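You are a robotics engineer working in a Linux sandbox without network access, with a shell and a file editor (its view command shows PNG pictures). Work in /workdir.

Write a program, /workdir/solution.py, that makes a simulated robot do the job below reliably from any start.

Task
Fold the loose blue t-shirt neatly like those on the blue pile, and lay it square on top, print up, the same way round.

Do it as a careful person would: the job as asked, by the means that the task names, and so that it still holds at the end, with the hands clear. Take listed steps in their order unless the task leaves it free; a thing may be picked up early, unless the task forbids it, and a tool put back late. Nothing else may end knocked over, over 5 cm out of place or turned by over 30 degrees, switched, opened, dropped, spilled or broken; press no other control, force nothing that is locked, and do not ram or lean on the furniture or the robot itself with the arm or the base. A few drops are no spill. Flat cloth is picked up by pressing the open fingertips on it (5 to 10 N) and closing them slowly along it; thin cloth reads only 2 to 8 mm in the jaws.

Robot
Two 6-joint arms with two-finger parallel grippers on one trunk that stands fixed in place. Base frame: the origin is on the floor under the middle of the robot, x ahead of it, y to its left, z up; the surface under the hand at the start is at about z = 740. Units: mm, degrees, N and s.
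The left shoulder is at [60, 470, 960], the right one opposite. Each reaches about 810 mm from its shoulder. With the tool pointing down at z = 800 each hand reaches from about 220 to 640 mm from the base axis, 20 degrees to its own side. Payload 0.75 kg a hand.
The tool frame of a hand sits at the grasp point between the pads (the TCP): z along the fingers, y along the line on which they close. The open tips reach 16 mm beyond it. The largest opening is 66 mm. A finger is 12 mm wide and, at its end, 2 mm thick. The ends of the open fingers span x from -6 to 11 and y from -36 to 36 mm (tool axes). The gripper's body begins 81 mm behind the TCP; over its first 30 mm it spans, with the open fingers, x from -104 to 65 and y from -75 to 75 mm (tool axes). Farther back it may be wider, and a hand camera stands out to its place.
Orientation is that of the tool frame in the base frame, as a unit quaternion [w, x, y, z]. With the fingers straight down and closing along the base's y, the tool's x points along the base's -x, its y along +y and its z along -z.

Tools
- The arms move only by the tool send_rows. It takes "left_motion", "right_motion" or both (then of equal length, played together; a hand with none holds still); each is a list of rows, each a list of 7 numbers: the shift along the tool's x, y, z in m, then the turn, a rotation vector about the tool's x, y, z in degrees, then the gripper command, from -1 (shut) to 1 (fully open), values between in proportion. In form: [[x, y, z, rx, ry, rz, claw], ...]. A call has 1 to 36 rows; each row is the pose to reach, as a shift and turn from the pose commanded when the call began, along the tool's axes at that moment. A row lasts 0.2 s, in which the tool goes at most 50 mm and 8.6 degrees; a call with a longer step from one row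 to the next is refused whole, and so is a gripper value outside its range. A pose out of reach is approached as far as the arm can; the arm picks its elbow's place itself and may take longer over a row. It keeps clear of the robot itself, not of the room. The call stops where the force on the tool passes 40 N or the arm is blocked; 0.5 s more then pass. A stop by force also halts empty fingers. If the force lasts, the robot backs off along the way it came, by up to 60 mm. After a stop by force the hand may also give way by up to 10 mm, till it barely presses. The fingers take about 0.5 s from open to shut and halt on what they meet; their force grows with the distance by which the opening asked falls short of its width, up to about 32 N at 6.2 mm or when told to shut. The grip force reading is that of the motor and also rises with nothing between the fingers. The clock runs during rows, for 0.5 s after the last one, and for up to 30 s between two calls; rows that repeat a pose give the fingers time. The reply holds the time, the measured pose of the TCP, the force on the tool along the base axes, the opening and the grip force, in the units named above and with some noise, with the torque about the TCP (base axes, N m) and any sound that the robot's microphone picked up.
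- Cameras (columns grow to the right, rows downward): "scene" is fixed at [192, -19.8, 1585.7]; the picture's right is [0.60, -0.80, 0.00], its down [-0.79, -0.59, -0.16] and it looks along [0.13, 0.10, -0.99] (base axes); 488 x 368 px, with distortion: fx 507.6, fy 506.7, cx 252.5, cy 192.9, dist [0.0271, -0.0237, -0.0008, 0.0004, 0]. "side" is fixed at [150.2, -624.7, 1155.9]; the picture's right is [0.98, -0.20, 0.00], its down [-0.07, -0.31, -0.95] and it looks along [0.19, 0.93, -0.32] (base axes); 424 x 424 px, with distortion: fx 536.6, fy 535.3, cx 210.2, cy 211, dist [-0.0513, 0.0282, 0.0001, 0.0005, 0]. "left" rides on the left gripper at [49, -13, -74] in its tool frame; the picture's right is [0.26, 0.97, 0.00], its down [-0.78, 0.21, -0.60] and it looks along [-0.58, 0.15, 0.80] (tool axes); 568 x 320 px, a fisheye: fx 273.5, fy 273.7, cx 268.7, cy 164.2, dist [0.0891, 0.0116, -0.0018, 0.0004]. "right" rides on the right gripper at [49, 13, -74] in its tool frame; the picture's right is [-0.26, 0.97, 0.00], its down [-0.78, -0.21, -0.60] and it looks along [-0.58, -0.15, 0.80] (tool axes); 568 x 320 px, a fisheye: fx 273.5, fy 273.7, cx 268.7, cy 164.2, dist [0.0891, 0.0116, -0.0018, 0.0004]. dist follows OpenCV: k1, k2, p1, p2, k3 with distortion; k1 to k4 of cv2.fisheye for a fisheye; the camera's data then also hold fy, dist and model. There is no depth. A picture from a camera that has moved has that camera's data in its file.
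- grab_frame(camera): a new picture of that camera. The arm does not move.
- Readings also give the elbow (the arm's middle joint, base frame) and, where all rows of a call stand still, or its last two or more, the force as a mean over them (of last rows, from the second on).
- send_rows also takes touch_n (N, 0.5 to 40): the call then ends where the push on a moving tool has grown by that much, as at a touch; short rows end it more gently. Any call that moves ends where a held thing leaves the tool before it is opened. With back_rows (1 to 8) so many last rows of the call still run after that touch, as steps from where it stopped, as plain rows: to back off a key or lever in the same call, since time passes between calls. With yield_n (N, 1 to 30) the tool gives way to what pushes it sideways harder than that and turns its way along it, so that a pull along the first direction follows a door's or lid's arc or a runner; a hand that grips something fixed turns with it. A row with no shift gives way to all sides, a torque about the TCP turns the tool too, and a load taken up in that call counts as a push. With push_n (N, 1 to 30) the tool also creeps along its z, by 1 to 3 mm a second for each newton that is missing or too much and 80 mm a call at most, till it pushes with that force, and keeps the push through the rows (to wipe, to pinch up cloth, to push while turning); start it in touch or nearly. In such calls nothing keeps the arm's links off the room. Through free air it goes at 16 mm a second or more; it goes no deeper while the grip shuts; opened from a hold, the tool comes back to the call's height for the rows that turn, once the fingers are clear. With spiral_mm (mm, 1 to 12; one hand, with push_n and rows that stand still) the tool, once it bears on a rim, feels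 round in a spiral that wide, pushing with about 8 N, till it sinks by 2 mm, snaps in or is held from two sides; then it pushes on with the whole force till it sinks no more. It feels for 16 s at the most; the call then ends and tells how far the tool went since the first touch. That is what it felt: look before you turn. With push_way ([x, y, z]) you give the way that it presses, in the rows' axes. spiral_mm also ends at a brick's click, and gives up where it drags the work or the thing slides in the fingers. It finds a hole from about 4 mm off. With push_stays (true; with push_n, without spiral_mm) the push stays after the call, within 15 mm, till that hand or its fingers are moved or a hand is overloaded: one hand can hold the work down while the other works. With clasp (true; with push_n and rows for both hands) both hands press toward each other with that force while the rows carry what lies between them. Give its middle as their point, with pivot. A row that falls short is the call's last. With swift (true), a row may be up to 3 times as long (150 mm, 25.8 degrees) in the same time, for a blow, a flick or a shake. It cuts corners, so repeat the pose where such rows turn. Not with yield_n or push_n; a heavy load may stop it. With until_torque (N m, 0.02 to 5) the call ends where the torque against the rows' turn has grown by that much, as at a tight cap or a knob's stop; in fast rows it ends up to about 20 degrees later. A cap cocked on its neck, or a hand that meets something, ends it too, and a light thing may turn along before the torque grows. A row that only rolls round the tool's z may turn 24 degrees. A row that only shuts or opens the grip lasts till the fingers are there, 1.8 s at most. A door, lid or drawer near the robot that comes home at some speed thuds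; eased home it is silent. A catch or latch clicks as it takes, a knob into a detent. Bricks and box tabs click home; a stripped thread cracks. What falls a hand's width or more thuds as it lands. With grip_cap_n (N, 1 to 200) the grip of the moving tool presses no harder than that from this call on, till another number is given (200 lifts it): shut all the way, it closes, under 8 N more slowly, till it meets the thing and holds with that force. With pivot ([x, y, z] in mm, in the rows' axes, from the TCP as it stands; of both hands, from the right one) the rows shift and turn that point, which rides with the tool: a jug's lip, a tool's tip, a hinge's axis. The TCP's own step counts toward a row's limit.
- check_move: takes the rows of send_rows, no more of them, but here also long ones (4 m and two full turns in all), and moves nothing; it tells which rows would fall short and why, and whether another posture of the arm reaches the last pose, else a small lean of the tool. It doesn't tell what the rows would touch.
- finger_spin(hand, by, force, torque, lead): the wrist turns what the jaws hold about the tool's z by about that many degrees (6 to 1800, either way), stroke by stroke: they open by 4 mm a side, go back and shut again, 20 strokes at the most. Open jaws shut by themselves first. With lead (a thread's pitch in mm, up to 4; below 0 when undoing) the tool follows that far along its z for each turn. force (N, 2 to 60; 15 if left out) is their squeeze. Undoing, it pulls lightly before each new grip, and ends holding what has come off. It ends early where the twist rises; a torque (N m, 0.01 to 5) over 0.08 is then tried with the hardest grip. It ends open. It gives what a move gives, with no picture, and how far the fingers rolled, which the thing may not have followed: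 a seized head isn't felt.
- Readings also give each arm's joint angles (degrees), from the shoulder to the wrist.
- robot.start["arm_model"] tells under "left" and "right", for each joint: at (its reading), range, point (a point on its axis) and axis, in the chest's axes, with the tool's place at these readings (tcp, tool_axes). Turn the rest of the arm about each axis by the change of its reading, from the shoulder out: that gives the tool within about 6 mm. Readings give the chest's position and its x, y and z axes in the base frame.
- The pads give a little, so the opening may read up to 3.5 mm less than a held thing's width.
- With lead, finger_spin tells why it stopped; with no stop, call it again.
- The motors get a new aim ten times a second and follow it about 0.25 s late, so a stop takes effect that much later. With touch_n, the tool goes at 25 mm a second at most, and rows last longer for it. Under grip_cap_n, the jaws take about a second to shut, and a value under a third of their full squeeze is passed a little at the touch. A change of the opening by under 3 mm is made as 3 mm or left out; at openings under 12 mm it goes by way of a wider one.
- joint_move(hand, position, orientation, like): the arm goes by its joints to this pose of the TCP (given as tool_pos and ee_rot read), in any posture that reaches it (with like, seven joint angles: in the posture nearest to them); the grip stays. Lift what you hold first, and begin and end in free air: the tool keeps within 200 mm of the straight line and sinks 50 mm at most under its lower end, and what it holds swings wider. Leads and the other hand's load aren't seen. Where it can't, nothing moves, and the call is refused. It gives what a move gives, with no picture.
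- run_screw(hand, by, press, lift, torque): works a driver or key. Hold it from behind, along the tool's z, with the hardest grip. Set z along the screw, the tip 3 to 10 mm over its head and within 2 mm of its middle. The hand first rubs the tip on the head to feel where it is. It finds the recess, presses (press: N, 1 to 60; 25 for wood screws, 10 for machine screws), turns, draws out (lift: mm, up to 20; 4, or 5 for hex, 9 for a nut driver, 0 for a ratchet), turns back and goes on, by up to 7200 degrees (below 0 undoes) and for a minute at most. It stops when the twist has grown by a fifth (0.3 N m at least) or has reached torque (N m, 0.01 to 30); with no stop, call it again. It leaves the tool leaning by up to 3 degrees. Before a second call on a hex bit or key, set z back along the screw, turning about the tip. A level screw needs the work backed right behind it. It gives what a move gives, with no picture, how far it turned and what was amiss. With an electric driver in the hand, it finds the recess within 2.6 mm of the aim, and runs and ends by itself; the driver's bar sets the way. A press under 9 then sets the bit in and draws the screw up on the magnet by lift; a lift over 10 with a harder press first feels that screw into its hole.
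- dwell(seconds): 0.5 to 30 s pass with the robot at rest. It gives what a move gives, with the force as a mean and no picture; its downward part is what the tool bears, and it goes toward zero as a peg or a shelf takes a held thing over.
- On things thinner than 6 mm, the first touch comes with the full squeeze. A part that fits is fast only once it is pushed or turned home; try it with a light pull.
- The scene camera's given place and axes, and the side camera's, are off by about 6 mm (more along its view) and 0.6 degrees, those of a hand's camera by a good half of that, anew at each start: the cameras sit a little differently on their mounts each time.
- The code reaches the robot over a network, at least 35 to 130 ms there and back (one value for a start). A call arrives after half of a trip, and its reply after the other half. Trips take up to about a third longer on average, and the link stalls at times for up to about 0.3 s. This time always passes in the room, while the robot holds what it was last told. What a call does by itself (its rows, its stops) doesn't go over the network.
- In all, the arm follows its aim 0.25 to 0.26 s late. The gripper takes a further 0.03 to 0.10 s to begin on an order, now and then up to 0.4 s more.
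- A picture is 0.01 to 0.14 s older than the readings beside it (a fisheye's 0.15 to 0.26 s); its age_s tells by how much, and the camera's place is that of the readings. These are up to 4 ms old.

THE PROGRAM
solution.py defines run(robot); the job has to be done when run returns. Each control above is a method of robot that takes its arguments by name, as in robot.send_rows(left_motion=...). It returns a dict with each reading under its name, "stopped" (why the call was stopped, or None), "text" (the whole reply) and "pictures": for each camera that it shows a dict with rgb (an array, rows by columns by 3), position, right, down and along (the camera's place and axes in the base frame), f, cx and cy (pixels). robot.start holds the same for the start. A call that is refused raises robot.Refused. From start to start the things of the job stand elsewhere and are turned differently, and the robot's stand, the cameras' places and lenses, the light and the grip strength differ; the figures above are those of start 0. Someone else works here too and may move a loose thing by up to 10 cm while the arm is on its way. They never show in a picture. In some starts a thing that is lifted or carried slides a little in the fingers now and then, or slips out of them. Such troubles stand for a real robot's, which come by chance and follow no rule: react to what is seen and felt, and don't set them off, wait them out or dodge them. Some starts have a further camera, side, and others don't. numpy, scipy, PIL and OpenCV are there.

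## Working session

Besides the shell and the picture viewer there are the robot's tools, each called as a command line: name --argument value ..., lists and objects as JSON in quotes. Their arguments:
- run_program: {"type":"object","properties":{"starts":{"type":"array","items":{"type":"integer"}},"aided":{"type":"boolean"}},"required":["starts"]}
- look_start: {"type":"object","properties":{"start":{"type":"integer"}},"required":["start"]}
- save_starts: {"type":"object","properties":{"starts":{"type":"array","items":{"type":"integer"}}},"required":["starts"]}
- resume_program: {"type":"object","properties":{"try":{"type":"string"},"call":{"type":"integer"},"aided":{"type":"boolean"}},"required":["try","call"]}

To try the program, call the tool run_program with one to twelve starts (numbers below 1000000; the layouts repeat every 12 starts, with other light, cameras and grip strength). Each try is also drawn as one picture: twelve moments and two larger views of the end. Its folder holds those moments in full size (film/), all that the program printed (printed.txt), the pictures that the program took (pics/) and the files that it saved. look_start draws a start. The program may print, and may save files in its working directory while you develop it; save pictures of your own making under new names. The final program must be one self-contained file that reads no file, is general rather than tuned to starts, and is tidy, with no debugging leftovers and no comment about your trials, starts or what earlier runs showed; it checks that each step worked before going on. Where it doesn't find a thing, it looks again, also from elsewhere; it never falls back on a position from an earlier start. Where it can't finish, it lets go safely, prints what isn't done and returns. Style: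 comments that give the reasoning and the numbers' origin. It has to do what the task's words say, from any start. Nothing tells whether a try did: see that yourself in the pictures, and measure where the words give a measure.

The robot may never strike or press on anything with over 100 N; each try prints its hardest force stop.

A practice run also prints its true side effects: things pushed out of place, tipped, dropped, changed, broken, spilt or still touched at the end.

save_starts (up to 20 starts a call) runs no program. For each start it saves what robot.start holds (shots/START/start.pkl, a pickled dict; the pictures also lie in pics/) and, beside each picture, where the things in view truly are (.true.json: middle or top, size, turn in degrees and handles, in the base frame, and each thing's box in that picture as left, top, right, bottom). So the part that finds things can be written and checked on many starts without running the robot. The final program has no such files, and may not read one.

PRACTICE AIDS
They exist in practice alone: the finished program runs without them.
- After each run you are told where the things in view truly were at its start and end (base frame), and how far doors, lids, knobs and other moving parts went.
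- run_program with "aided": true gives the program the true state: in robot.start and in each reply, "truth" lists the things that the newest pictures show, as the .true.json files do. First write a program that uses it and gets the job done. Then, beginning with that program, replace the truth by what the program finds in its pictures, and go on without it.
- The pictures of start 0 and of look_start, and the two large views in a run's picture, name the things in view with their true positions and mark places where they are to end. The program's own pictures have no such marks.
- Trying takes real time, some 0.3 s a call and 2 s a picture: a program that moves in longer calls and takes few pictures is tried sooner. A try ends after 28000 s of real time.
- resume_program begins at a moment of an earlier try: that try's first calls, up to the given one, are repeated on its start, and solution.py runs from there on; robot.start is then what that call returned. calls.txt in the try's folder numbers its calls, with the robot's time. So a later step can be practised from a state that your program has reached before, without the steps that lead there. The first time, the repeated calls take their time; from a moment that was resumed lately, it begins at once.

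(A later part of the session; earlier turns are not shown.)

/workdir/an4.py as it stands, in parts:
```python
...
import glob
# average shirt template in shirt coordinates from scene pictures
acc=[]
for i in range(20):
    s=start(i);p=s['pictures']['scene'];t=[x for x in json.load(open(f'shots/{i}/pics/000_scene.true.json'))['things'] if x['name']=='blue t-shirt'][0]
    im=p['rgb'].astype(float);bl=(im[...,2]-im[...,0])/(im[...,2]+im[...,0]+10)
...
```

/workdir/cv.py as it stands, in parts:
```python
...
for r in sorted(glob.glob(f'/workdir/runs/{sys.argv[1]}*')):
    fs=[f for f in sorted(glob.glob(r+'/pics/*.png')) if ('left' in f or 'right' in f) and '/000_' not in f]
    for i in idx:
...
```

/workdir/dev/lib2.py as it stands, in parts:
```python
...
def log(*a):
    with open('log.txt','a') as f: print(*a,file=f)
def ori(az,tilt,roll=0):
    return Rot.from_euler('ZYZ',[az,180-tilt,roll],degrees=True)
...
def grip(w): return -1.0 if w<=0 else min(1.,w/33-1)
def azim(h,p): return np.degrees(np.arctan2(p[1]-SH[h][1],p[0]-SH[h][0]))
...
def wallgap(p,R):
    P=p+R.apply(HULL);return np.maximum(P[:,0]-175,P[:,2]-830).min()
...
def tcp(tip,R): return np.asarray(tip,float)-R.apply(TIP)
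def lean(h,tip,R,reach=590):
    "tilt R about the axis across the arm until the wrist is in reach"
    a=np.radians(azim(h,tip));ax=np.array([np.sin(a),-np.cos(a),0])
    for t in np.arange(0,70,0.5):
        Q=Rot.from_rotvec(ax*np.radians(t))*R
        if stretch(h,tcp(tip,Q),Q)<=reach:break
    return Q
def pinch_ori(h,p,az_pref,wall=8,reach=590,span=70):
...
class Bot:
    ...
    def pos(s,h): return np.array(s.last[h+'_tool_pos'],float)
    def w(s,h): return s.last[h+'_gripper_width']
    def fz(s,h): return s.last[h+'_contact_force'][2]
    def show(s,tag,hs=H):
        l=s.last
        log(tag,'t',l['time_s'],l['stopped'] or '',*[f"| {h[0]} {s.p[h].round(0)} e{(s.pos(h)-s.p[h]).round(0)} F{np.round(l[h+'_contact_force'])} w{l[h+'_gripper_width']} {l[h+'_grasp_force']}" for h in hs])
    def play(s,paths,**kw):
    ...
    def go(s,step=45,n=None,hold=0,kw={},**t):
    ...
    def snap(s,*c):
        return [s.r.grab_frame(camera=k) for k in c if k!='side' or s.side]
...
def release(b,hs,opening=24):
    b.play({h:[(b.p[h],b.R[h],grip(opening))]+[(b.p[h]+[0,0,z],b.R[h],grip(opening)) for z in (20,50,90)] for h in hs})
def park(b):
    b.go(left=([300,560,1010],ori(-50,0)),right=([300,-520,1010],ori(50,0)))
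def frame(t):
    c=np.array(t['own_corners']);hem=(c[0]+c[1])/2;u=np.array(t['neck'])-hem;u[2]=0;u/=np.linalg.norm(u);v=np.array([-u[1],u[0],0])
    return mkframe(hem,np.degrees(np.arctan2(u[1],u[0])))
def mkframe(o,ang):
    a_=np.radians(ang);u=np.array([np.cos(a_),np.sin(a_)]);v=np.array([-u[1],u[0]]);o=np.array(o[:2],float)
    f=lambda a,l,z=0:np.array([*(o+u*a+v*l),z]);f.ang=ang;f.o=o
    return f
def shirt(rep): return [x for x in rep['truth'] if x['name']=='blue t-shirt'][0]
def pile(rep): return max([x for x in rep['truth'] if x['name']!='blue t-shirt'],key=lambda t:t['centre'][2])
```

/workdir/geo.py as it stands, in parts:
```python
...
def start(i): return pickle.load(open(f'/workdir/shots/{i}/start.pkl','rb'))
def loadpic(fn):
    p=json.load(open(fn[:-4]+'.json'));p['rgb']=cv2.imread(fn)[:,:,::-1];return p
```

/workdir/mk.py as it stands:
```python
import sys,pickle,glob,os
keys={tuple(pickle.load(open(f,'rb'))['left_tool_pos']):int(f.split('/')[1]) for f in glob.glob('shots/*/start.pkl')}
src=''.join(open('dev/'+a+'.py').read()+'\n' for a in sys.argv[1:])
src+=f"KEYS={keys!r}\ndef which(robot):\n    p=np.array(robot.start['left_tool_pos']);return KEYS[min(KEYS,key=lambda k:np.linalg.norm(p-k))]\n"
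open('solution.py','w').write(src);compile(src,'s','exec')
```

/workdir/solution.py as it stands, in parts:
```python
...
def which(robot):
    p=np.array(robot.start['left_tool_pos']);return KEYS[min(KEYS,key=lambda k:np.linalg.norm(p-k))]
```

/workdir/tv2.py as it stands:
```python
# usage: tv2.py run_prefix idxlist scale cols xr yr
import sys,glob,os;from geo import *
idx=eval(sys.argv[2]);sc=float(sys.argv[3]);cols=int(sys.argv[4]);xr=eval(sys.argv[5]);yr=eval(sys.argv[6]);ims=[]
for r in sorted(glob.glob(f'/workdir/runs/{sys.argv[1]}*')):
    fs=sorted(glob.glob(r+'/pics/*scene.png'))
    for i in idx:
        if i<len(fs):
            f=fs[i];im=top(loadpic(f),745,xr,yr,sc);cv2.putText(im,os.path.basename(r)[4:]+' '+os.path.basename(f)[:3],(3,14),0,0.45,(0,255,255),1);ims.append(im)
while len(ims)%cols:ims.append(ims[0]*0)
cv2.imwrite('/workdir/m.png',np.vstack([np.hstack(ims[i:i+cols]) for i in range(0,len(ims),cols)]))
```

View /workdir/m.png

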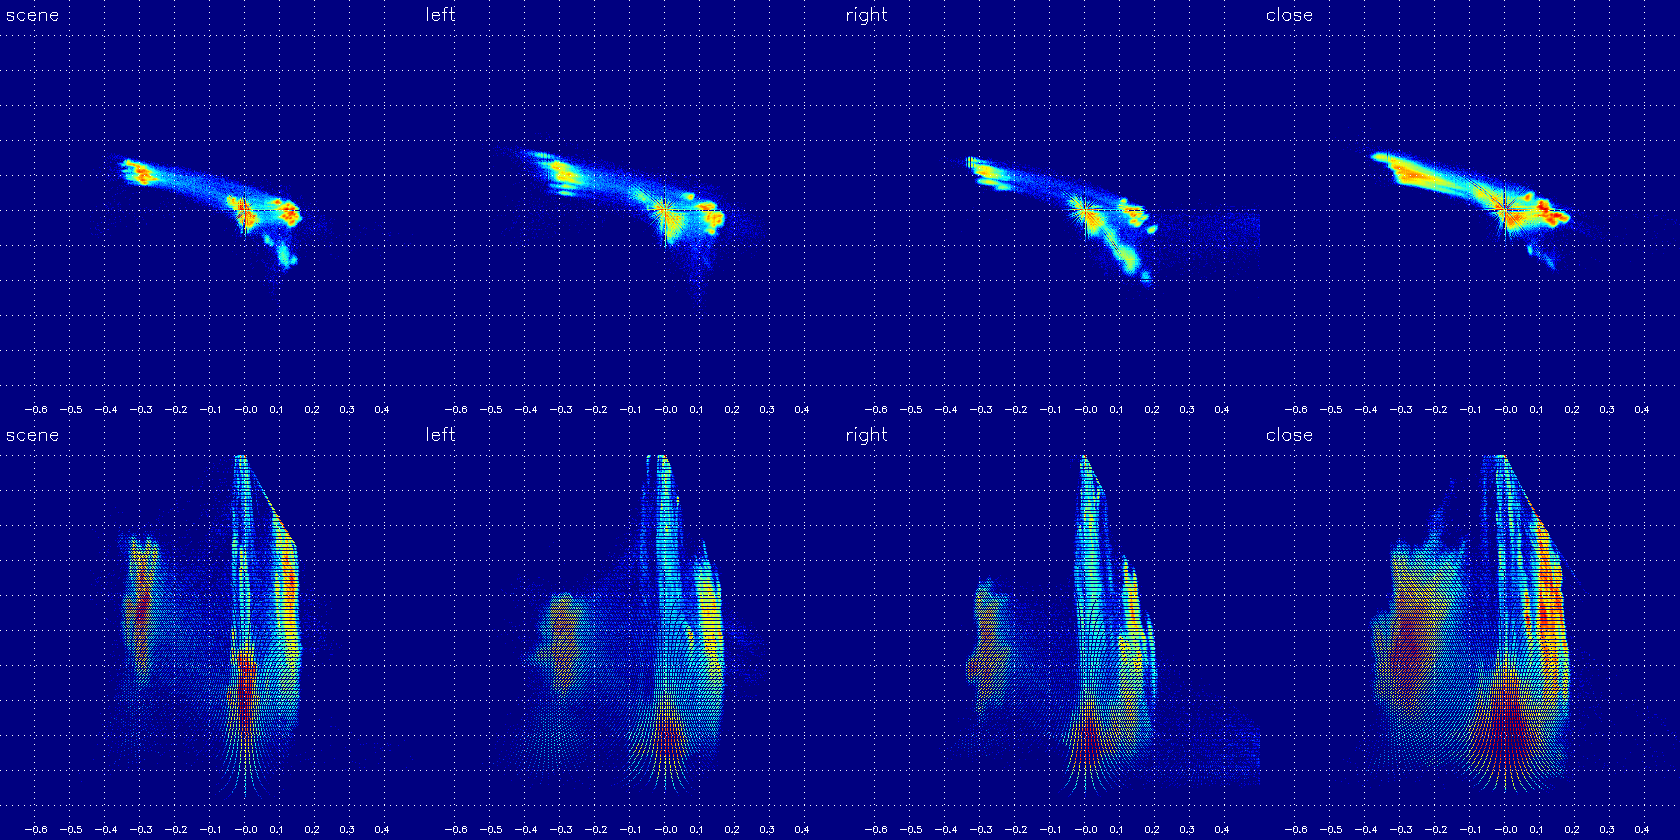

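```bash
cd /workdir && cat > dev/see.py <<'EOF'
def project(p,P):
    d=np.asarray(P,float)-np.asarray(p['position'])
    x,y,z=(d@np.asarray(p[k]) for k in ('right','down','along'))
    k=np.asarray(p.get('dist',[0]*5),float)
    if p.get('model')=='fisheye':
        r=np.hypot(x,y)+1e-9;t=np.arctan2(r,z);t2=t*t
        td=t*(1+t2*(k[0]+t2*(k[1]+t2*(k[2]+t2*k[3]))));a,b=x/r*td,y/r*td;ok=t<1.35
    else:
        ok=z>1;z=np.where(ok,z,1);x=x/z;y=y/z;r2=x*x+y*y;ok&=r2<1.2
        s=1+r2*(k[0]+r2*(k[1]+r2*k[4]))
        a=x*s+2*k[2]*x*y+k[3]*(r2+2*x*x);b=y*s+k[2]*(r2+2*y*y)+2*k[3]*x*y
    return np.where(ok,p['cx']+p['f']*a,-1e4).astype('f4'),np.where(ok,p['cy']+p.get('fy',p['f'])*b,-1e4).astype('f4')
def evidence(p):
    im=cv2.GaussianBlur(np.ascontiguousarray(p['rgb']).astype('f4'),(0,0),0.9)
    R,G,B=im[...,0],im[...,1],im[...,2];u=(R-G)/(R+G+10)
    blue=(u<-0.11)
    blue=cv2.morphologyEx(blue.astype('u1'),cv2.MORPH_OPEN,np.ones((3,3)))
    from scipy import ndimage
    blue=ndimage.binary_fill_holes(blue)
    ground=np.maximum(np.clip((u-0.03)/0.03,0,1),(G>170))
    return np.where(blue,1,-ground).astype('f4')
def plan(p,img,F,z,ra,rl,step):
    A,L=np.meshgrid(np.arange(ra[0],ra[1]+1e-6,step),np.arange(rl[0],rl[1]+1e-6,step),indexing='ij')
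    t=np.radians(F.ang);c,s=np.cos(t),np.sin(t)
    P=np.stack([F.o[0]+A*c-L*s,F.o[1]+A*s+L*c,np.full_like(A,z)],-1)
    return cv2.remap(img,*project(p,P),cv2.INTER_LINEAR),A,L
def raster(poly,a0,l0,shape,step):
    m=np.zeros(shape,'u1');cv2.fillPoly(m,[np.round((np.asarray(poly)-[a0,l0])[:,::-1]/step*16).astype('i4')],1,cv2.LINE_8,4)
    return m.astype('f4')*2-1
HALF=[(0,166.5),(262,166),(250,203),(344,253),(405,138),(436,68),(448,53),(437,25)]
SHIRT=np.array(HALF+[(434,0)]+[(a,-l) for a,l in HALF[::-1]],float)
def match(p,poly,F,at,size,reach,turns,z=742,step=1.5,sigma=None,ev=None):
    "best frame for poly near F; the window of +-size lies round F(*at)"
    ev=evidence(p) if ev is None else ev
    size=round(size/step)*step;reach=round(reach/step)*step
    C=mkframe(F(*at),F.ang);E,A,L=plan(p,ev,C,z,(-size,size),(-size,size),step)
    if sigma:E=E*np.exp(-(A*A+L*L)/(2*sigma**2)).astype('f4')
    tot=np.abs(E).sum()+1e-6;n=round(2*(size+reach)/step)+1;best=None
    for t in turns:
        c,s=np.cos(np.radians(t)),np.sin(np.radians(t))
        M=raster((poly-at)@np.array([[c,s],[-s,c]]),-size-reach,-size-reach,(n,n),step)
        S=cv2.matchTemplate(M,E,cv2.TM_CCORR)/tot
        d=reach-np.arange(len(S))*step
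        S2=S-0.01*((d[:,None]**2+d**2)/reach**2)-0.00003*t*t*(sigma is not None)
        i,j=np.unravel_index(S2.argmax(),S.shape)
        if best is None or S2[i,j]>best[0]:best=(S2[i,j],S[i,j],d[i],d[j],t)
    _,q,da,dl,t=best
    return mkframe(mkframe(C(da,dl),F.ang+t)(-at[0],-at[1]),F.ang+t),float(q)
def find_shirt(p):
    ev=evidence(p);F=mkframe((220,0),0);at=np.array([225.,0])
    F,q=match(p,SHIRT,F,at,330,200,range(-45,46,5),step=6,ev=ev)
    return match(p,SHIRT,F,at,290,15,np.arange(-4,4.1,0.5),step=1.5,ev=ev)
EOF
cat > t1.py <<'EOF'
exec(open('dev/lib2.py').read());exec(open('dev/see.py').read())
import geo,json,glob,time,re
for i in range(20):
    s=geo.start(i);t=[x for x in json.load(open(f'shots/{i}/pics/000_scene.true.json'))['things'] if x['name']=='blue t-shirt'][0]
    W=frame(t);t0=time.time();F,q=find_shirt(s['pictures']['scene'])
    print(i,(F(225,0)-W(225,0))[:2].round(0),round(F.ang-W.ang,1),round(q,3),round(time.time()-t0,2),end=' | ')
print()
for r in sorted(glob.glob('runs/015_start[1-7]')):
    i=int(r.split('start')[-1]);t=[x for x in json.load(open(f'shots/{i}/pics/000_scene.true.json'))['things'] if x['name']=='blue t-shirt'][0];W=frame(t)
    G=eval(re.sub(r'np.float64','',[l for l in open(r+'/log.txt') if l.startswith('grips')][0][6:]))
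    s=-1 if W(220,0)[1]>-15 else 1
    fs=[f for f in sorted(glob.glob(r+'/pics/*.png')) if ('left' in f or 'right' in f) and '/000_' not in f][:4]
    for h in H:
        out=[]
        for f in fs:
            if h in f:
                at=np.array([G[h][0],s*G[h][1]],float);F,q=match(geo.loadpic(f),SHIRT,W,at,80,30,np.arange(-8,8.1,2),step=1,sigma=40)
                out.append(f"{(F(*at)-W(*at))[:2].round(0)} {F.ang-W.ang:.0f} {q:.2f}")
        print(i,h,G[h],out)
EOF
python t1.py; grep -hE "^(low|near|down|shut)" runs/015_start[13]/log.txt | sed -E 's/ F\[[^]]* (-?[0-9]+\.)\] w[0-9.]+ [0-9.]+/ Fz\1/g'
```

```text
0 [ 10. -10.] -1.0 0.987 0.12 | 1 [-7. -2.] 0.4 0.981 0.11 | 2 [7. 8.] 0.1 0.995 0.1 | 3 [-2. -2.] -0.9 0.984 0.11 | 4 [2. 8.] -0.3 0.993 0.1 | 5 [ 6. -3.] 0.5 0.964 0.1 | 6 [20. -1.] 0.1 0.994 0.1 | 7 [-1. -2.] -0.9 0.978 0.1 | 8 [-4.  4.] -0.0 0.968 0.1 | 9 [2. 3.] 1.2 0.901 0.11 | 10 [-4.  6.] 0.1 0.955 0.11 | 11 [12.  3.] -0.6 0.97 0.12 | 12 [-4. -7.] -1.0 0.993 0.11 | 13 [0. 1.] -0.1 0.988 0.11 | 14 [-5.  4.] -0.4 0.982 0.11 | 15 [-1. -4.] 1.1 0.997 0.11 | 16 [8. 6.] -0.3 0.984 0.11 | 17 [ 6. 11.] -1.0 0.962 0.11 | 18 [11. -4.] 0.2 0.993 0.11 | 19 [7. 9.] 0.1 0.988 0.11 | 
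1 left (54, 160, 0.0, 0.0) ['[ -1. -10.] -2 0.98', '[ -2. -10.] -2 0.99']
1 right (333, 238, 20.0, 0.0) ['[-2. -1.] -8 0.96', '[0. 0.] -6 0.95']
2 left (18, 160, 0.0, 4.0) ['[ 3. -8.] -4 1.00', '[-1. -8.] -6 0.98']
2 right (333, 238, 20.0, 10.0) ['[-1. -4.] -2 0.95', '[-1. -1.] 0 0.92']
3 left (78, 160, -20.0, 18.0) ['[ 1. 10.] 0 0.98', '[0. 7.] 0 0.93']
3 right (333, 238, 20.0, 0.0) ['[ 2. -4.] -4 0.99', '[-0. -3.] -4 0.98']
4 left (60, 160, -15.0, 14.0) ['[ 1. 16.] 0 0.92', '[-1. 14.] 2 0.81']
4 right (333, 238, 20.0, 0.0) ['[-5. -7.] -2 0.95', '[-6. -4.] -2 0.93']
5 left (333, 238, -20.000000000000004, 0.0) ['[-5.  7.] 8 0.91', '[-2.  6.] 6 0.89']
5 right (45, 160, 0.0, 0.0) ['[ 2. -1.] 0 0.96', '[4. 2.] -2 0.99']
6 left (333, 238, -20.0, 0.0) ['[-3. -0.] 6 0.99', '[-2.  1.] 6 1.00']
6 right (36, 160, 0.0, 0.0) ['[3. 4.] -2 1.00', '[4. 4.] -2 1.00']
7 left (84, 160, -10.0, 16.0) ['[-5. -9.] -4 1.00', '[-9. -8.] -2 1.00']
7 right (333, 238, 20.0, 0.0) ['[-5. -4.] -2 0.93', '[-3. -4.] -4 0.91']
low t 7.7  | l [248. -86. 788.] e[ 1. -2.  5.] Fz3. | r [ 521. -179.  788.] e[1. 2. 6.] Fz3.
near t 9.0  | l [248. -86. 756.] e[ 1. -2.  6.] Fz3. | r [ 521. -179.  756.] e[1. 2. 6.] Fz3.
down t 9.8  | l [248. -86. 749.] e[ 1. -3.  8.] Fz9. | r [ 521. -179.  749.] e[1. 3. 9.] Fz8.
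down t 10.6  | l [248. -86. 745.] e[ 1. -3. 12.] Fz12. | r [ 521. -179.  745.] e[ 2.  3. 13.] Fz14.
shut t 12.6  | l [248. -86. 745.] e[ 3. -5. 12.] Fz11. | r [ 521. -179.  745.] e[ 2. 10. 13.] Fz12.
low t 30.8  | r [264.  97. 788.] e[1. 1. 7.] Fz3. | l [579. 167. 788.] e[ 2. -1.  4.] Fz3.
near t 32.1  | r [264.  97. 756.] e[1. 1. 5.] Fz3. | l [579. 167. 756.] e[-0. -0.  1.] Fz4.
down t 32.9  | r [264.  97. 749.] e[1. 2. 9.] Fz9. | l [579. 167. 749.] e[ 3. -2.  7.] Fz6.
down t 33.9  | r [264.  97. 746.] e[ 3.  5. 12.] Fz9. | l [579. 167. 743.] e[ 3. -2. 13.] Fz14.
down t 34.6  | r [264.  97. 742.] e[ 3.  5. 16.] Fz14. | l [579. 167. 743.] e[ 3. -2. 13.] Fz14.
shut t 36.5  | r [264.  97. 742.] e[ 6.  6. 16.] Fz12. | l [579. 167. 743.] e[ 2. -9. 14.] Fz12.
low t 7.9  | l [ 273. -120.  788.] e[ 0. -4.  6.] Fz4. | r [ 527. -215.  788.] e[2. 2. 5.] Fz4.
near t 9.3  | l [ 273. -120.  756.] e[ 1. -3.  5.] Fz3. | r [ 527. -215.  756.] e[2. 2. 4.] Fz4.
down t 10.1  | l [ 273. -120.  749.] e[ 2. -4.  9.] Fz6. | r [ 527. -215.  749.] e[2. 2. 9.] Fz10.
down t 10.8  | l [ 273. -120.  743.] e[ 3. -5. 14.] Fz12. | r [ 527. -215.  746.] e[ 2.  2. 11.] Fz14.
shut t 12.6  | l [ 273. -120.  743.] e[ 7. -4. 14.] Fz11. | r [ 527. -215.  746.] e[ 4.  4. 11.] Fz13.
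low t 29.7  | r [270. 106. 788.] e[0. 2. 5.] Fz4. | l [584. 170. 788.] e[ 1. -2.  5.] Fz3.
near t 31.1  | r [270. 106. 756.] e[0. 2. 7.] Fz3. | l [584. 170. 756.] e[ 1. -2.  4.] Fz3.
down t 31.8  | r [270. 106. 749.] e[ 0.  2. 12.] Fz10. | l [584. 170. 749.] e[ 2. -3.  9.] Fz10.
down t 32.6  | r [270. 106. 746.] e[ 2.  5. 15.] Fz14. | l [584. 170. 746.] e[ 4. -4. 12.] Fz8.
down t 33.4  | r [270. 106. 746.] e[ 2.  5. 15.] Fz14. | l [584. 170. 742.] e[ 5. -5. 16.] Fz14.
shut t 35.1  | r [270. 106. 746.] e[ 5.  5. 15.] Fz13. | l [584. 170. 742.] e[ 6. -7. 16.] Fz11.
```

```bash
cd /workdir && cat > dev/f1.py <<'EOF'
TOP=744
def truth(b,tag):
    t=[x for x in b.last.get('truth',[]) if x['name']=='blue t-shirt']
    if t:log('TRUTH',tag,{k:v for k,v in t[0].items() if k in('corners','top_z','own_corners','neck')})
def picture(b,cam):
    rep=b.r.grab_frame(camera=cam)
    if 'truth' in rep:b.last['truth']=rep['truth']
    return rep['pictures'][cam]
class Grip:
    def __init__(s,poly,F,edge,out,az,tilt=None,opening=44,gap=11):
        s.poly,s.F,s.edge,s.az,s.tilt,s.opening=poly,F,np.array(edge,float),az,tilt,opening
        s.at=s.edge-np.array([np.cos(np.radians(out)),np.sin(np.radians(out))])*(opening/2-gap)
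    def R(s,h):
        return ori(s.F.ang+s.az,s.tilt) if s.tilt is not None else ori(*pinch_ori(h,s.F(*s.at),s.F.ang+s.az,span=20,wall=-99)[1:])
def clear(h,tip,R,g=-1.,m=8):
    p=tcp(tip,R)
    while wallgap(p,R)<m:p=p+[1,0,0]
    return (p,R,g)
def aim(b,G):
    R={h:g.R(h) for h,g in G.items()}
    hi={h:[clear(h,g.F(*g.at,TOP+90),R[h],grip(g.opening))] for h,g in G.items()}
    n=len(range(0,1));b.play({h:hi[h]+[clear(h,g.F(*g.at,TOP+z),R[h],grip(g.opening)) for z in (50,22)] for h,g in G.items()})
    for h,g in G.items():
        F,q=match(picture(b,h),g.poly,g.F,g.edge,80,36,np.arange(-12,12.1,2),step=1,sigma=40)
        d=F(*g.edge)-g.F(*g.edge);log('aim',h,d[:2].round(0),round(F.ang-g.F.ang),round(q,2))
        g.F=mkframe(g.F.o+d[:2],g.F.ang);g.yaw=F.ang-g.F.ang;g.Q=R[h]
        e=b.pos(h)-b.p[h];g.e=np.r_[e[:2],0]
def pinch(b,G,force=12,snap=True):
    aim(b,G)
    P={}
    for h,g in G.items():
        a=np.radians(azim(h,g.F(*g.at)));tip=g.F(*g.at)-g.e-2*np.array([np.cos(a),np.sin(a),0])
        P[h]=[clear(h,tip+[0,0,TOP+z],g.Q,grip(g.opening),4) for z in (20,8,-2,-9)]
    b.play(P)
    for k in range(5):
        d={h:(b.p[h]-[0,0,np.clip((force-b.fz(h))*1.1,3,7)],) for h in G if force-b.fz(h)>1.5}
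        if not d:break
        b.go(n=1,**d)
    b.show('down',G)
    if snap:b.snap(*G)
    b.play({h:[(b.p[h],b.R[h],-1)] for h in G},grip_cap_n=25);b.show('shut',G)
    return [h for h in G if b.w(h)<0.6]
def take(b,G):
    for k in range(3):
        miss=pinch(b,G,12+2*k)
        if not miss:return True
        log('MISS',miss);G={h:G[h] for h in miss}
        b.play({h:[(b.p[h]+[0,0,25],b.R[h],grip(g.opening))] for h,g in G.items()})
    return False
def sleeve(F,s,v):
    e,az,gap={0:((344,253),-17,9),1:((315,238),28,11),2:((352,238),-40,10)}[v]
    return Grip(SHIRT,F,(e[0],s*e[1]),s*(90+az),s*az,gap=gap)
def hem(F,s):
    h='left' if s<0 else 'right';best=None
    for a in range(20,120,3):
        for d in range(0,56,5):
            o=pinch_ori(h,F(a,s*158),F.ang+s*d,wall=10,span=0)
            if o and o[2]<=42:
                c=a*0.6+d*0.5+o[2]*0.3
                if best is None or c<best[0]:best=(c,a,s*d,o[2])
    log('hem',best)
    return Grip(SHIRT,F,(best[1],s*166.5),s*90,best[2],best[3],gap=12)
def drag(b,G,T):
    "each held point goes from its own frame to frame T"
    P={};n=int(max(np.linalg.norm(T(*g.at)-g.F(*g.at)) for g in G.values())/18)+3
    ref=np.mean([g.at for g in G.values()],axis=0)
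    for h,g in G.items():
        c0,c1=g.F(*ref),T(*ref);P[h]=[];R0=b.R[h];R1=ori(T.ang+g.az,0)
        for u in np.linspace(0,1,n):
            F=mkframe(c0+(c1-c0)*u,g.F.ang+(T.ang-g.F.ang)*u);tip=F(*(g.at-ref),TOP+12)
            P[h].append(clear(h,tip,lean(h,tip,Rot.from_rotvec((R1*R0.inv()).as_rotvec()*u)*R0)))
        g.F=T
    b.play(P);b.show('drag',G)
def flip(b,G,s,T,lfs):
    P={}
    for h,g in G.items():
        a,l=g.at[0],abs(g.at[1]);lf=lfs[h];d=l-lf;P[h]=[]
        for th in np.linspace(0,np.pi,17)[1:]:
            u=th/np.pi;tip=T(a,s*(lf+d*np.cos(th)),TOP+12+0.65*d*np.sin(th)+4*u)
            P[h].append(clear(h,tip,lean(h,tip,ori(T.ang+g.az*(1-1.7*u),0))))
    b.play(P);b.show('end')
    release(b,H,30)
def folded(s,lf=91):
    P=SHIRT.copy();P[:,0]=np.where((s*P[:,1]>lf)&(P[:,0]>100),np.maximum(P[:,0],424),P[:,0]);P[:,1]=s*np.minimum(s*P[:,1],lf);return P
def run(robot):
    b=Bot(robot);k=which(robot);v=k%3;log('variant',v)
    park(b);F,q=find_shirt(picture(b,'scene'))
    G={h:sleeve(F,SG[h],v) for h in H};take(b,G)
    T=mkframe((245,15),0);drag(b,G,T)
    release(b,['left'],30);picture(b,'scene');truth(b,'centred')
    g=hem(T,-1);take(b,{'left':g});G['left']=g
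    T=mkframe((238,-50),0);drag(b,G,T);flip(b,G,-1,T,{'left':101,'right':111})
    park(b);p=picture(b,'scene');truth(b,'first')
    F,q=match(p,folded(-1),T,np.array([225.,40]),290,45,np.arange(-10,10.1,1),step=2);log('F',F.o,F.ang,q)
    G={'left':sleeve(F,1,v),'right':hem(F,1)};take(b,G)
    T=mkframe((238,10),0);drag(b,G,T);flip(b,G,1,T,{'right':101,'left':111})
    park(b);p=picture(b,'scene');truth(b,'second')
EOF
python mk.py lib2 see f1
```

```text
(no output)
```

run_program --starts '[0,1,2,3,4,5,6,7,8]' --aided true

```text
start 0: the program ran to its end; ended at 56 s after 41 calls; force stops 0; side effects: none; picture: runs/016_start0/film.png
truly, at the start (base frame, mm): blue t-shirt middle [457.0, -1.0, 742.0], its own corners (two of the hem, then the upper outer ends) [[304.0, -242.0, 742.0], [180.0, 67.0, 742.0], [469.0, 276.0, 743.0], [657.0, -192.0, 743.0]], the middle of its top edge [645.0, 75.0, 742.0], 100% lying open; folded blue t-shirt middle [363.0, 419.0, 792.0], turned -88.0 degrees; folded blue t-shirt middle [376.0, 420.0, 771.0], turned -87.0 degrees; folded blue t-shirt middle [369.0, 423.0, 750.0], turned -90.0 degrees
truly, at the end (base frame, mm): blue t-shirt middle [465.0, 24.0, 748.0], its own corners (two of the hem, then the upper outer ends) [[247.0, -16.0, 750.0], [246.0, 34.0, 754.0], [583.0, -1.0, 771.0], [580.0, 45.0, 752.0]], the middle of its top edge [659.0, 32.0, 742.0], 51% lying open; folded blue t-shirt middle [363.0, 419.0, 792.0], turned -88.0 degrees; folded blue t-shirt middle [376.0, 420.0, 771.0], turned -87.0 degrees; folded blue t-shirt middle [369.0, 423.0, 750.0], turned -90.0 degrees

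start 1: the program ran to its end; ended at 52 s after 36 calls; force stops 0; side effects: none; picture: runs/016_start1/film.png
truly, at the start (base frame, mm): blue t-shirt middle [432.0, 64.0, 742.0], its own corners (two of the hem, then the upper outer ends) [[191.0, -89.0, 742.0], [211.0, 244.0, 742.0], [562.0, 309.0, 743.0], [532.0, -195.0, 743.0]], the middle of its top edge [635.0, 52.0, 742.0], 100% lying open
truly, at the end (base frame, mm): blue t-shirt middle [462.0, 26.0, 747.0], its own corners (two of the hem, then the upper outer ends) [[251.0, 10.0, 771.0], [267.0, 74.0, 752.0], [590.0, 32.0, 774.0], [583.0, 67.0, 750.0]], the middle of its top edge [656.0, 24.0, 742.0], 52% lying open; folded blue t-shirt middle [372.0, 536.0, 792.0], turned -116.0 degrees; folded blue t-shirt middle [379.0, 533.0, 771.0], turned -115.0 degrees; folded blue t-shirt middle [376.0, 541.0, 750.0], turned -117.0 degrees

start 2: the program ran to its end; ended at 64 s after 47 calls; force stops 0; side effects: none; picture: runs/016_start2/film.png
truly, at the start (base frame, mm): blue t-shirt middle [458.0, 93.0, 742.0], its own corners (two of the hem, then the upper outer ends) [[243.0, -95.0, 742.0], [212.0, 237.0, 742.0], [549.0, 355.0, 743.0], [596.0, -148.0, 743.0]], the middle of its top edge [660.0, 112.0, 742.0], 100% lying open
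truly, at the end (base frame, mm): blue t-shirt middle [455.0, 20.0, 748.0], its own corners (two of the hem, then the upper outer ends) [[238.0, -2.0, 748.0], [250.0, 61.0, 757.0], [583.0, -14.0, 766.0], [563.0, 49.0, 755.0]], the middle of its top edge [641.0, 3.0, 742.0], 46% lying open; folded blue t-shirt middle [398.0, 500.0, 792.0], turned -115.0 degrees; folded blue t-shirt middle [405.0, 496.0, 771.0], turned -113.0 degrees; folded blue t-shirt middle [401.0, 506.0, 750.0], turned -116.0 degrees

start 3: the program ran to its end; ended at 56 s after 38 calls; force stops 0; side effects: none; picture: runs/016_start3/film.png
truly, at the start (base frame, mm): blue t-shirt middle [438.0, 28.0, 742.0], its own corners (two of the hem, then the upper outer ends) [[197.0, -123.0, 742.0], [218.0, 209.0, 742.0], [569.0, 273.0, 743.0], [537.0, -231.0, 743.0]], the middle of its top edge [641.0, 16.0, 742.0], 100% lying open; folded blue t-shirt middle [375.0, 505.0, 792.0], turned -114.0 degrees
truly, at the end (base frame, mm): blue t-shirt middle [463.0, 21.0, 749.0], its own corners (two of the hem, then the upper outer ends) [[252.0, 30.0, 758.0], [241.0, 50.0, 766.0], [567.0, -31.0, 778.0], [581.0, 22.0, 761.0]], the middle of its top edge [657.0, 19.0, 742.0], 43% lying open; folded blue t-shirt middle [375.0, 505.0, 792.0], turned -114.0 degrees; folded blue t-shirt middle [382.0, 501.0, 771.0], turned -113.0 degrees; folded blue t-shirt middle [378.0, 510.0, 750.0], turned -116.0 degrees

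start 4: the program ran to its end; ended at 60 s after 38 calls; force stops 0; side effects: none; picture: runs/016_start4/film.png
truly, at the start (base frame, mm): blue t-shirt middle [451.0, 41.0, 742.0], its own corners (two of the hem, then the upper outer ends) [[212.0, -115.0, 742.0], [228.0, 218.0, 742.0], [578.0, 287.0, 743.0], [554.0, -217.0, 743.0]], the middle of its top edge [654.0, 31.0, 742.0], 100% lying open; folded blue t-shirt middle [339.0, 468.0, 792.0], turned -106.0 degrees; folded blue t-shirt middle [347.0, 460.0, 771.0], turned -105.0 degrees; folded blue t-shirt middle [342.0, 469.0, 750.0], turned -108.0 degrees
truly, at the end (base frame, mm): blue t-shirt middle [456.0, 17.0, 747.0], its own corners (two of the hem, then the upper outer ends) [[242.0, 29.0, 761.0], [249.0, 65.0, 764.0], [575.0, -47.0, 762.0], [576.0, 29.0, 755.0]], the middle of its top edge [648.0, 7.0, 742.0], 50% lying open; folded blue t-shirt middle [339.0, 468.0, 792.0], turned -106.0 degrees; folded blue t-shirt middle [347.0, 460.0, 771.0], turned -105.0 degrees; folded blue t-shirt middle [342.0, 469.0, 750.0], turned -108.0 degrees

start 5: the program ran to its end; ended at 60 s after 40 calls; force stops 0; side effects: none; picture: runs/016_start5/film.png
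truly, at the start (base frame, mm): blue t-shirt middle [446.0, -66.0, 742.0], its own corners (two of the hem, then the upper outer ends) [[228.0, -250.0, 742.0], [202.0, 82.0, 742.0], [541.0, 194.0, 743.0], [580.0, -308.0, 743.0]], the middle of its top edge [648.0, -50.0, 742.0], 100% lying open; folded blue t-shirt middle [395.0, 393.0, 792.0], turned -90.0 degrees
truly, at the end (base frame, mm): blue t-shirt middle [461.0, 27.0, 749.0], its own corners (two of the hem, then the upper outer ends) [[242.0, 15.0, 760.0], [248.0, 47.0, 764.0], [566.0, 0.0, 779.0], [584.0, 15.0, 752.0]], the middle of its top edge [649.0, 17.0, 742.0], 44% lying open; folded blue t-shirt middle [395.0, 393.0, 792.0], turned -90.0 degrees; folded blue t-shirt middle [407.0, 392.0, 771.0], turned -89.0 degrees; folded blue t-shirt middle [399.0, 396.0, 750.0], turned -92.0 degrees

start 6: the program ran to its end; ended at 67 s after 52 calls; force stops 2, the hardest at 40 N; side effects: none; picture: runs/016_start6/film.png
truly, at the start (base frame, mm): blue t-shirt middle [444.0, -66.0, 742.0], its own corners (two of the hem, then the upper outer ends) [[216.0, -238.0, 742.0], [209.0, 95.0, 742.0], [553.0, 189.0, 743.0], [565.0, -316.0, 743.0]], the middle of its top edge [647.0, -61.0, 742.0], 100% lying open; folded blue t-shirt middle [398.0, 495.0, 792.0], turned -70.0 degrees; folded blue t-shirt middle [409.0, 496.0, 771.0], turned -69.0 degrees; folded blue t-shirt middle [402.0, 501.0, 750.0], turned -72.0 degrees
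truly, at the end (base frame, mm): blue t-shirt middle [457.0, 11.0, 748.0], its own corners (two of the hem, then the upper outer ends) [[239.0, -99.0, 748.0], [248.0, 6.0, 754.0], [556.0, 1.0, 767.0], [531.0, 51.0, 756.0]], the middle of its top edge [654.0, 53.0, 742.0], 52% lying open; folded blue t-shirt middle [398.0, 495.0, 792.0], turned -70.0 degrees; folded blue t-shirt middle [409.0, 496.0, 771.0], turned -69.0 degrees; folded blue t-shirt middle [402.0, 501.0, 750.0], turned -72.0 degrees

start 7: the program ran to its end; ended at 55 s after 36 calls; force stops 0; side effects: none; picture: runs/016_start7/film.png
truly, at the start (base frame, mm): blue t-shirt middle [430.0, 40.0, 742.0], its own corners (two of the hem, then the upper outer ends) [[189.0, -111.0, 742.0], [210.0, 221.0, 742.0], [561.0, 285.0, 743.0], [528.0, -219.0, 743.0]], the middle of its top edge [633.0, 28.0, 742.0], 100% lying open; folded blue t-shirt middle [377.0, 409.0, 792.0], turned -80.0 degrees; folded blue t-shirt middle [389.0, 415.0, 771.0], turned -79.0 degrees; folded blue t-shirt middle [382.0, 419.0, 750.0], turned -82.0 degrees
truly, at the end (base frame, mm): blue t-shirt middle [456.0, 33.0, 748.0], its own corners (two of the hem, then the upper outer ends) [[245.0, 21.0, 767.0], [238.0, 58.0, 764.0], [574.0, -16.0, 767.0], [598.0, 39.0, 758.0]], the middle of its top edge [650.0, 25.0, 742.0], 47% lying open; folded blue t-shirt middle [377.0, 409.0, 792.0], turned -80.0 degrees; folded blue t-shirt middle [389.0, 415.0, 771.0], turned -79.0 degrees; folded blue t-shirt middle [382.0, 419.0, 750.0], turned -82.0 degrees

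start 8: the program ran to its end; ended at 58 s after 45 calls; force stops 0; side effects: none; picture: runs/016_start8/film.png
truly, at the start (base frame, mm): blue t-shirt middle [428.0, -39.0, 742.0], its own corners (two of the hem, then the upper outer ends) [[205.0, -217.0, 742.0], [188.0, 115.0, 742.0], [530.0, 219.0, 743.0], [556.0, -285.0, 743.0]], the middle of its top edge [631.0, -28.0, 742.0], 100% lying open; folded blue t-shirt middle [408.0, 385.0, 792.0], turned -69.0 degrees; folded blue t-shirt middle [419.0, 384.0, 771.0], turned -67.0 degrees; folded blue t-shirt middle [412.0, 388.0, 750.0], turned -70.0 degrees
truly, at the end (base frame, mm): blue t-shirt middle [470.0, 22.0, 749.0], its own corners (two of the hem, then the upper outer ends) [[268.0, 5.0, 748.0], [259.0, 74.0, 764.0], [573.0, -39.0, 763.0], [582.0, 12.0, 763.0]], the middle of its top edge [658.0, 11.0, 742.0], 43% lying open; folded blue t-shirt middle [408.0, 385.0, 792.0], turned -69.0 degrees; folded blue t-shirt middle [419.0, 384.0, 771.0], turned -67.0 degrees; folded blue t-shirt middle [412.0, 388.0, 750.0], turned -70.0 degrees
```

```bash
cd /workdir; python tv2.py 016 "[3,4]" 1.5 6 "(200,720)" "(-230,230)"; for i in 0 1 2 3 4 5 6 7 8; do echo -n "$i: "; grep -E "^(aim|shut|MISS|STOP)" runs/016_start$i/log.txt | sed -E 's/ \[[^]]*\] e\[[^]]*\] F\[[^]]*\]//g; s/shut t [0-9.]+//; s/aim //' | tr '\n' ' '; echo; done
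```

```text
0: left [-20.   8.] 4 0.94 right [-6.  3.] 2 0.98   | l w2.5 31.9 | r w2.5 32.4 left [ 16. -31.] 4 0.99 STOP None ['left hand out of reach, approached as far as the arm can: row 1 (row 1: joint 2 at its end (1 is at the shoulder); short by 20.0 mm and 0.0 degrees)'] STOP None ['left hand out of reach, approached as far as the arm can: row 1 (row 1: joint 2 at its end (1 is at the shoulder); short by 8.0 mm and 0.0 degrees)']   | l w2.0 32.1 left [-20.  10.] 4 0.91 right [-9.  8.] 4 1.0   | l w2.5 32.0 | r w2.5 32.2 
1: left [9. 4.] 2 0.99 right [ 8. -0.] -6 0.99   | l w2.2 29.5 | r w3.2 25.4 left [-12.  -8.] -6 0.99   | l w2.9 27.4 left [ 5. -1.] 4 0.98 right [-8.  5.] -2 1.0   | l w2.9 25.5 | r w2.9 32.8 
2: left [-10.   1.] -4 0.97 right [ -8. -11.] 0 0.97   | l w2.0 29.6 | r w3.1 28.3 left [ 6. -9.] -8 0.99   | l w0.0 11.9 MISS ['left'] left [  1. -12.] -8 0.98 STOP None ['left hand out of reach, approached as far as the arm can: row 1 (row 1: joint 2 at its end (1 is at the shoulder); short by 6.0 mm and 0.0 degrees)'] STOP None ['left hand out of reach, approached as far as the arm can: row 1 (row 1: joint 2 at its end (1 is at the shoulder); short by 8.0 mm and 0.0 degrees)']   | l w1.7 31.9 left [-18.  -7.] 4 0.93 right [-3. -5.] 2 1.0   | l w2.4 32.1 | r w3.1 31.6 
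3: left [-2.  8.] 2 0.99 right [ 3. -6.] -4 0.99   | l w2.7 27.2 | r w2.3 27.5 left [11. 11.] 0 0.99   | l w2.9 9.1 left [-2. -2.] 2 0.93 right [9. 1.] 0 0.99   | l w2.9 26.7 | r w3.1 26.7 
4: left [-13.   4.] 4 0.99 right [-4. -9.] -4 0.99   | l w3.8 22.0 | r w2.7 22.0 left [ 2. 25.] 2 0.98   | l w5.1 2.0 left [-10.  -1.] 4 0.97 right [-8. -6.] 2 1.0   | l w4.6 21.8 | r w3.2 21.8 
5: left [-12.  10.] 6 0.96 right [ -8. -10.] -4 0.97   | l w3.2 28.3 | r w2.7 28.6 left [25. -9.] 4 0.96 STOP None ['left hand out of reach, approached as far as the arm can: row 4 (row 4: joint 2 at its end (1 is at the shoulder); short by 8.0 mm and 0.0 degrees)'] STOP None ['left hand out of reach, approached as far as the arm can: row 1 (row 1: joint 2 at its end (1 is at the shoulder); short by 5.0 mm and 0.0 degrees)']   | l w2.0 28.9 left [-20.  -1.] 10 0.89 right [ -3. -10.] 0 0.99   | l w2.8 28.9 | r w2.9 29.3 
6: left [-24.   0.] 6 0.99 right [-22.  -5.] -6 0.99   | l w2.9 30.1 | r w2.5 30.0 left [ 17. -18.] 4 1.0 STOP None ['left hand out of reach, approached as far as the arm can: row 1 (row 1: joint 2 at its end (1 is at the shoulder); short by 8.0 mm and 0.0 degrees)']   | l w0.0 18.7 MISS ['left'] STOP stopped in row 2 (left hand): the force on the tool passed its limit at 40 N (the readings are from after the stop); the commanded pose is now the measured one ['left hand out of reach, approached as far as the arm can: row 1 (row 1: joint 2 at its end (1 is at the shoulder); short by 22.0 mm and 1.0 degrees)'] left [ 0. -4.] 0 1.0 STOP None ['left hand out of reach, approached as far as the arm can: row 2 (row 2: joint 2 at its end (1 is at the shoulder); short by 40.0 mm and 2.0 degrees)'] STOP stopped in row 1 (left hand): the force on the tool passed its limit at 40 N (the readings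 are from after the stop); the commanded pose is now the measured one []  stopped in row 1 (left hand): the force on the tool passed its limit at 40 N (the readings are from after the stop); the commanded pose is now the measured one | l w3.4 0.0 left [-19.  -5.] 4 0.96 right [-16.  10.] 0 1.0 STOP None ['right hand out of reach, approached as far as the arm can: row 1 (row 1: joint 2 at its end (1 is at the shoulder); short by 6.0 mm and 0.0 degrees)']   | l w2.3 30.2 | r w2.3 26.5 
7: left [-5.  5.] 4 0.98 right [-0. -4.] -2 0.99   | l w3.3 27.8 | r w3.3 33.0 left [-7.  0.] -6 1.0   | l w3.3 31.6 left [-6. -6.] 4 0.98 right [ 5. -4.] 2 0.95   | l w3.7 32.6 | r w3.3 32.5 
8: left [2. 9.] -4 0.98 right [  7. -10.] 0 0.98   | l w2.5 22.7 | r w2.5 22.8 left [12.  3.] -6 0.97   | l w0.0 15.8 MISS ['left'] left [  0. -12.] -8 0.99   | l w1.9 23.1 left [-10.   2.] 4 0.93 right [  8. -13.] 2 0.94   | l w2.8 23.0 | r w2.2 23.0 
```

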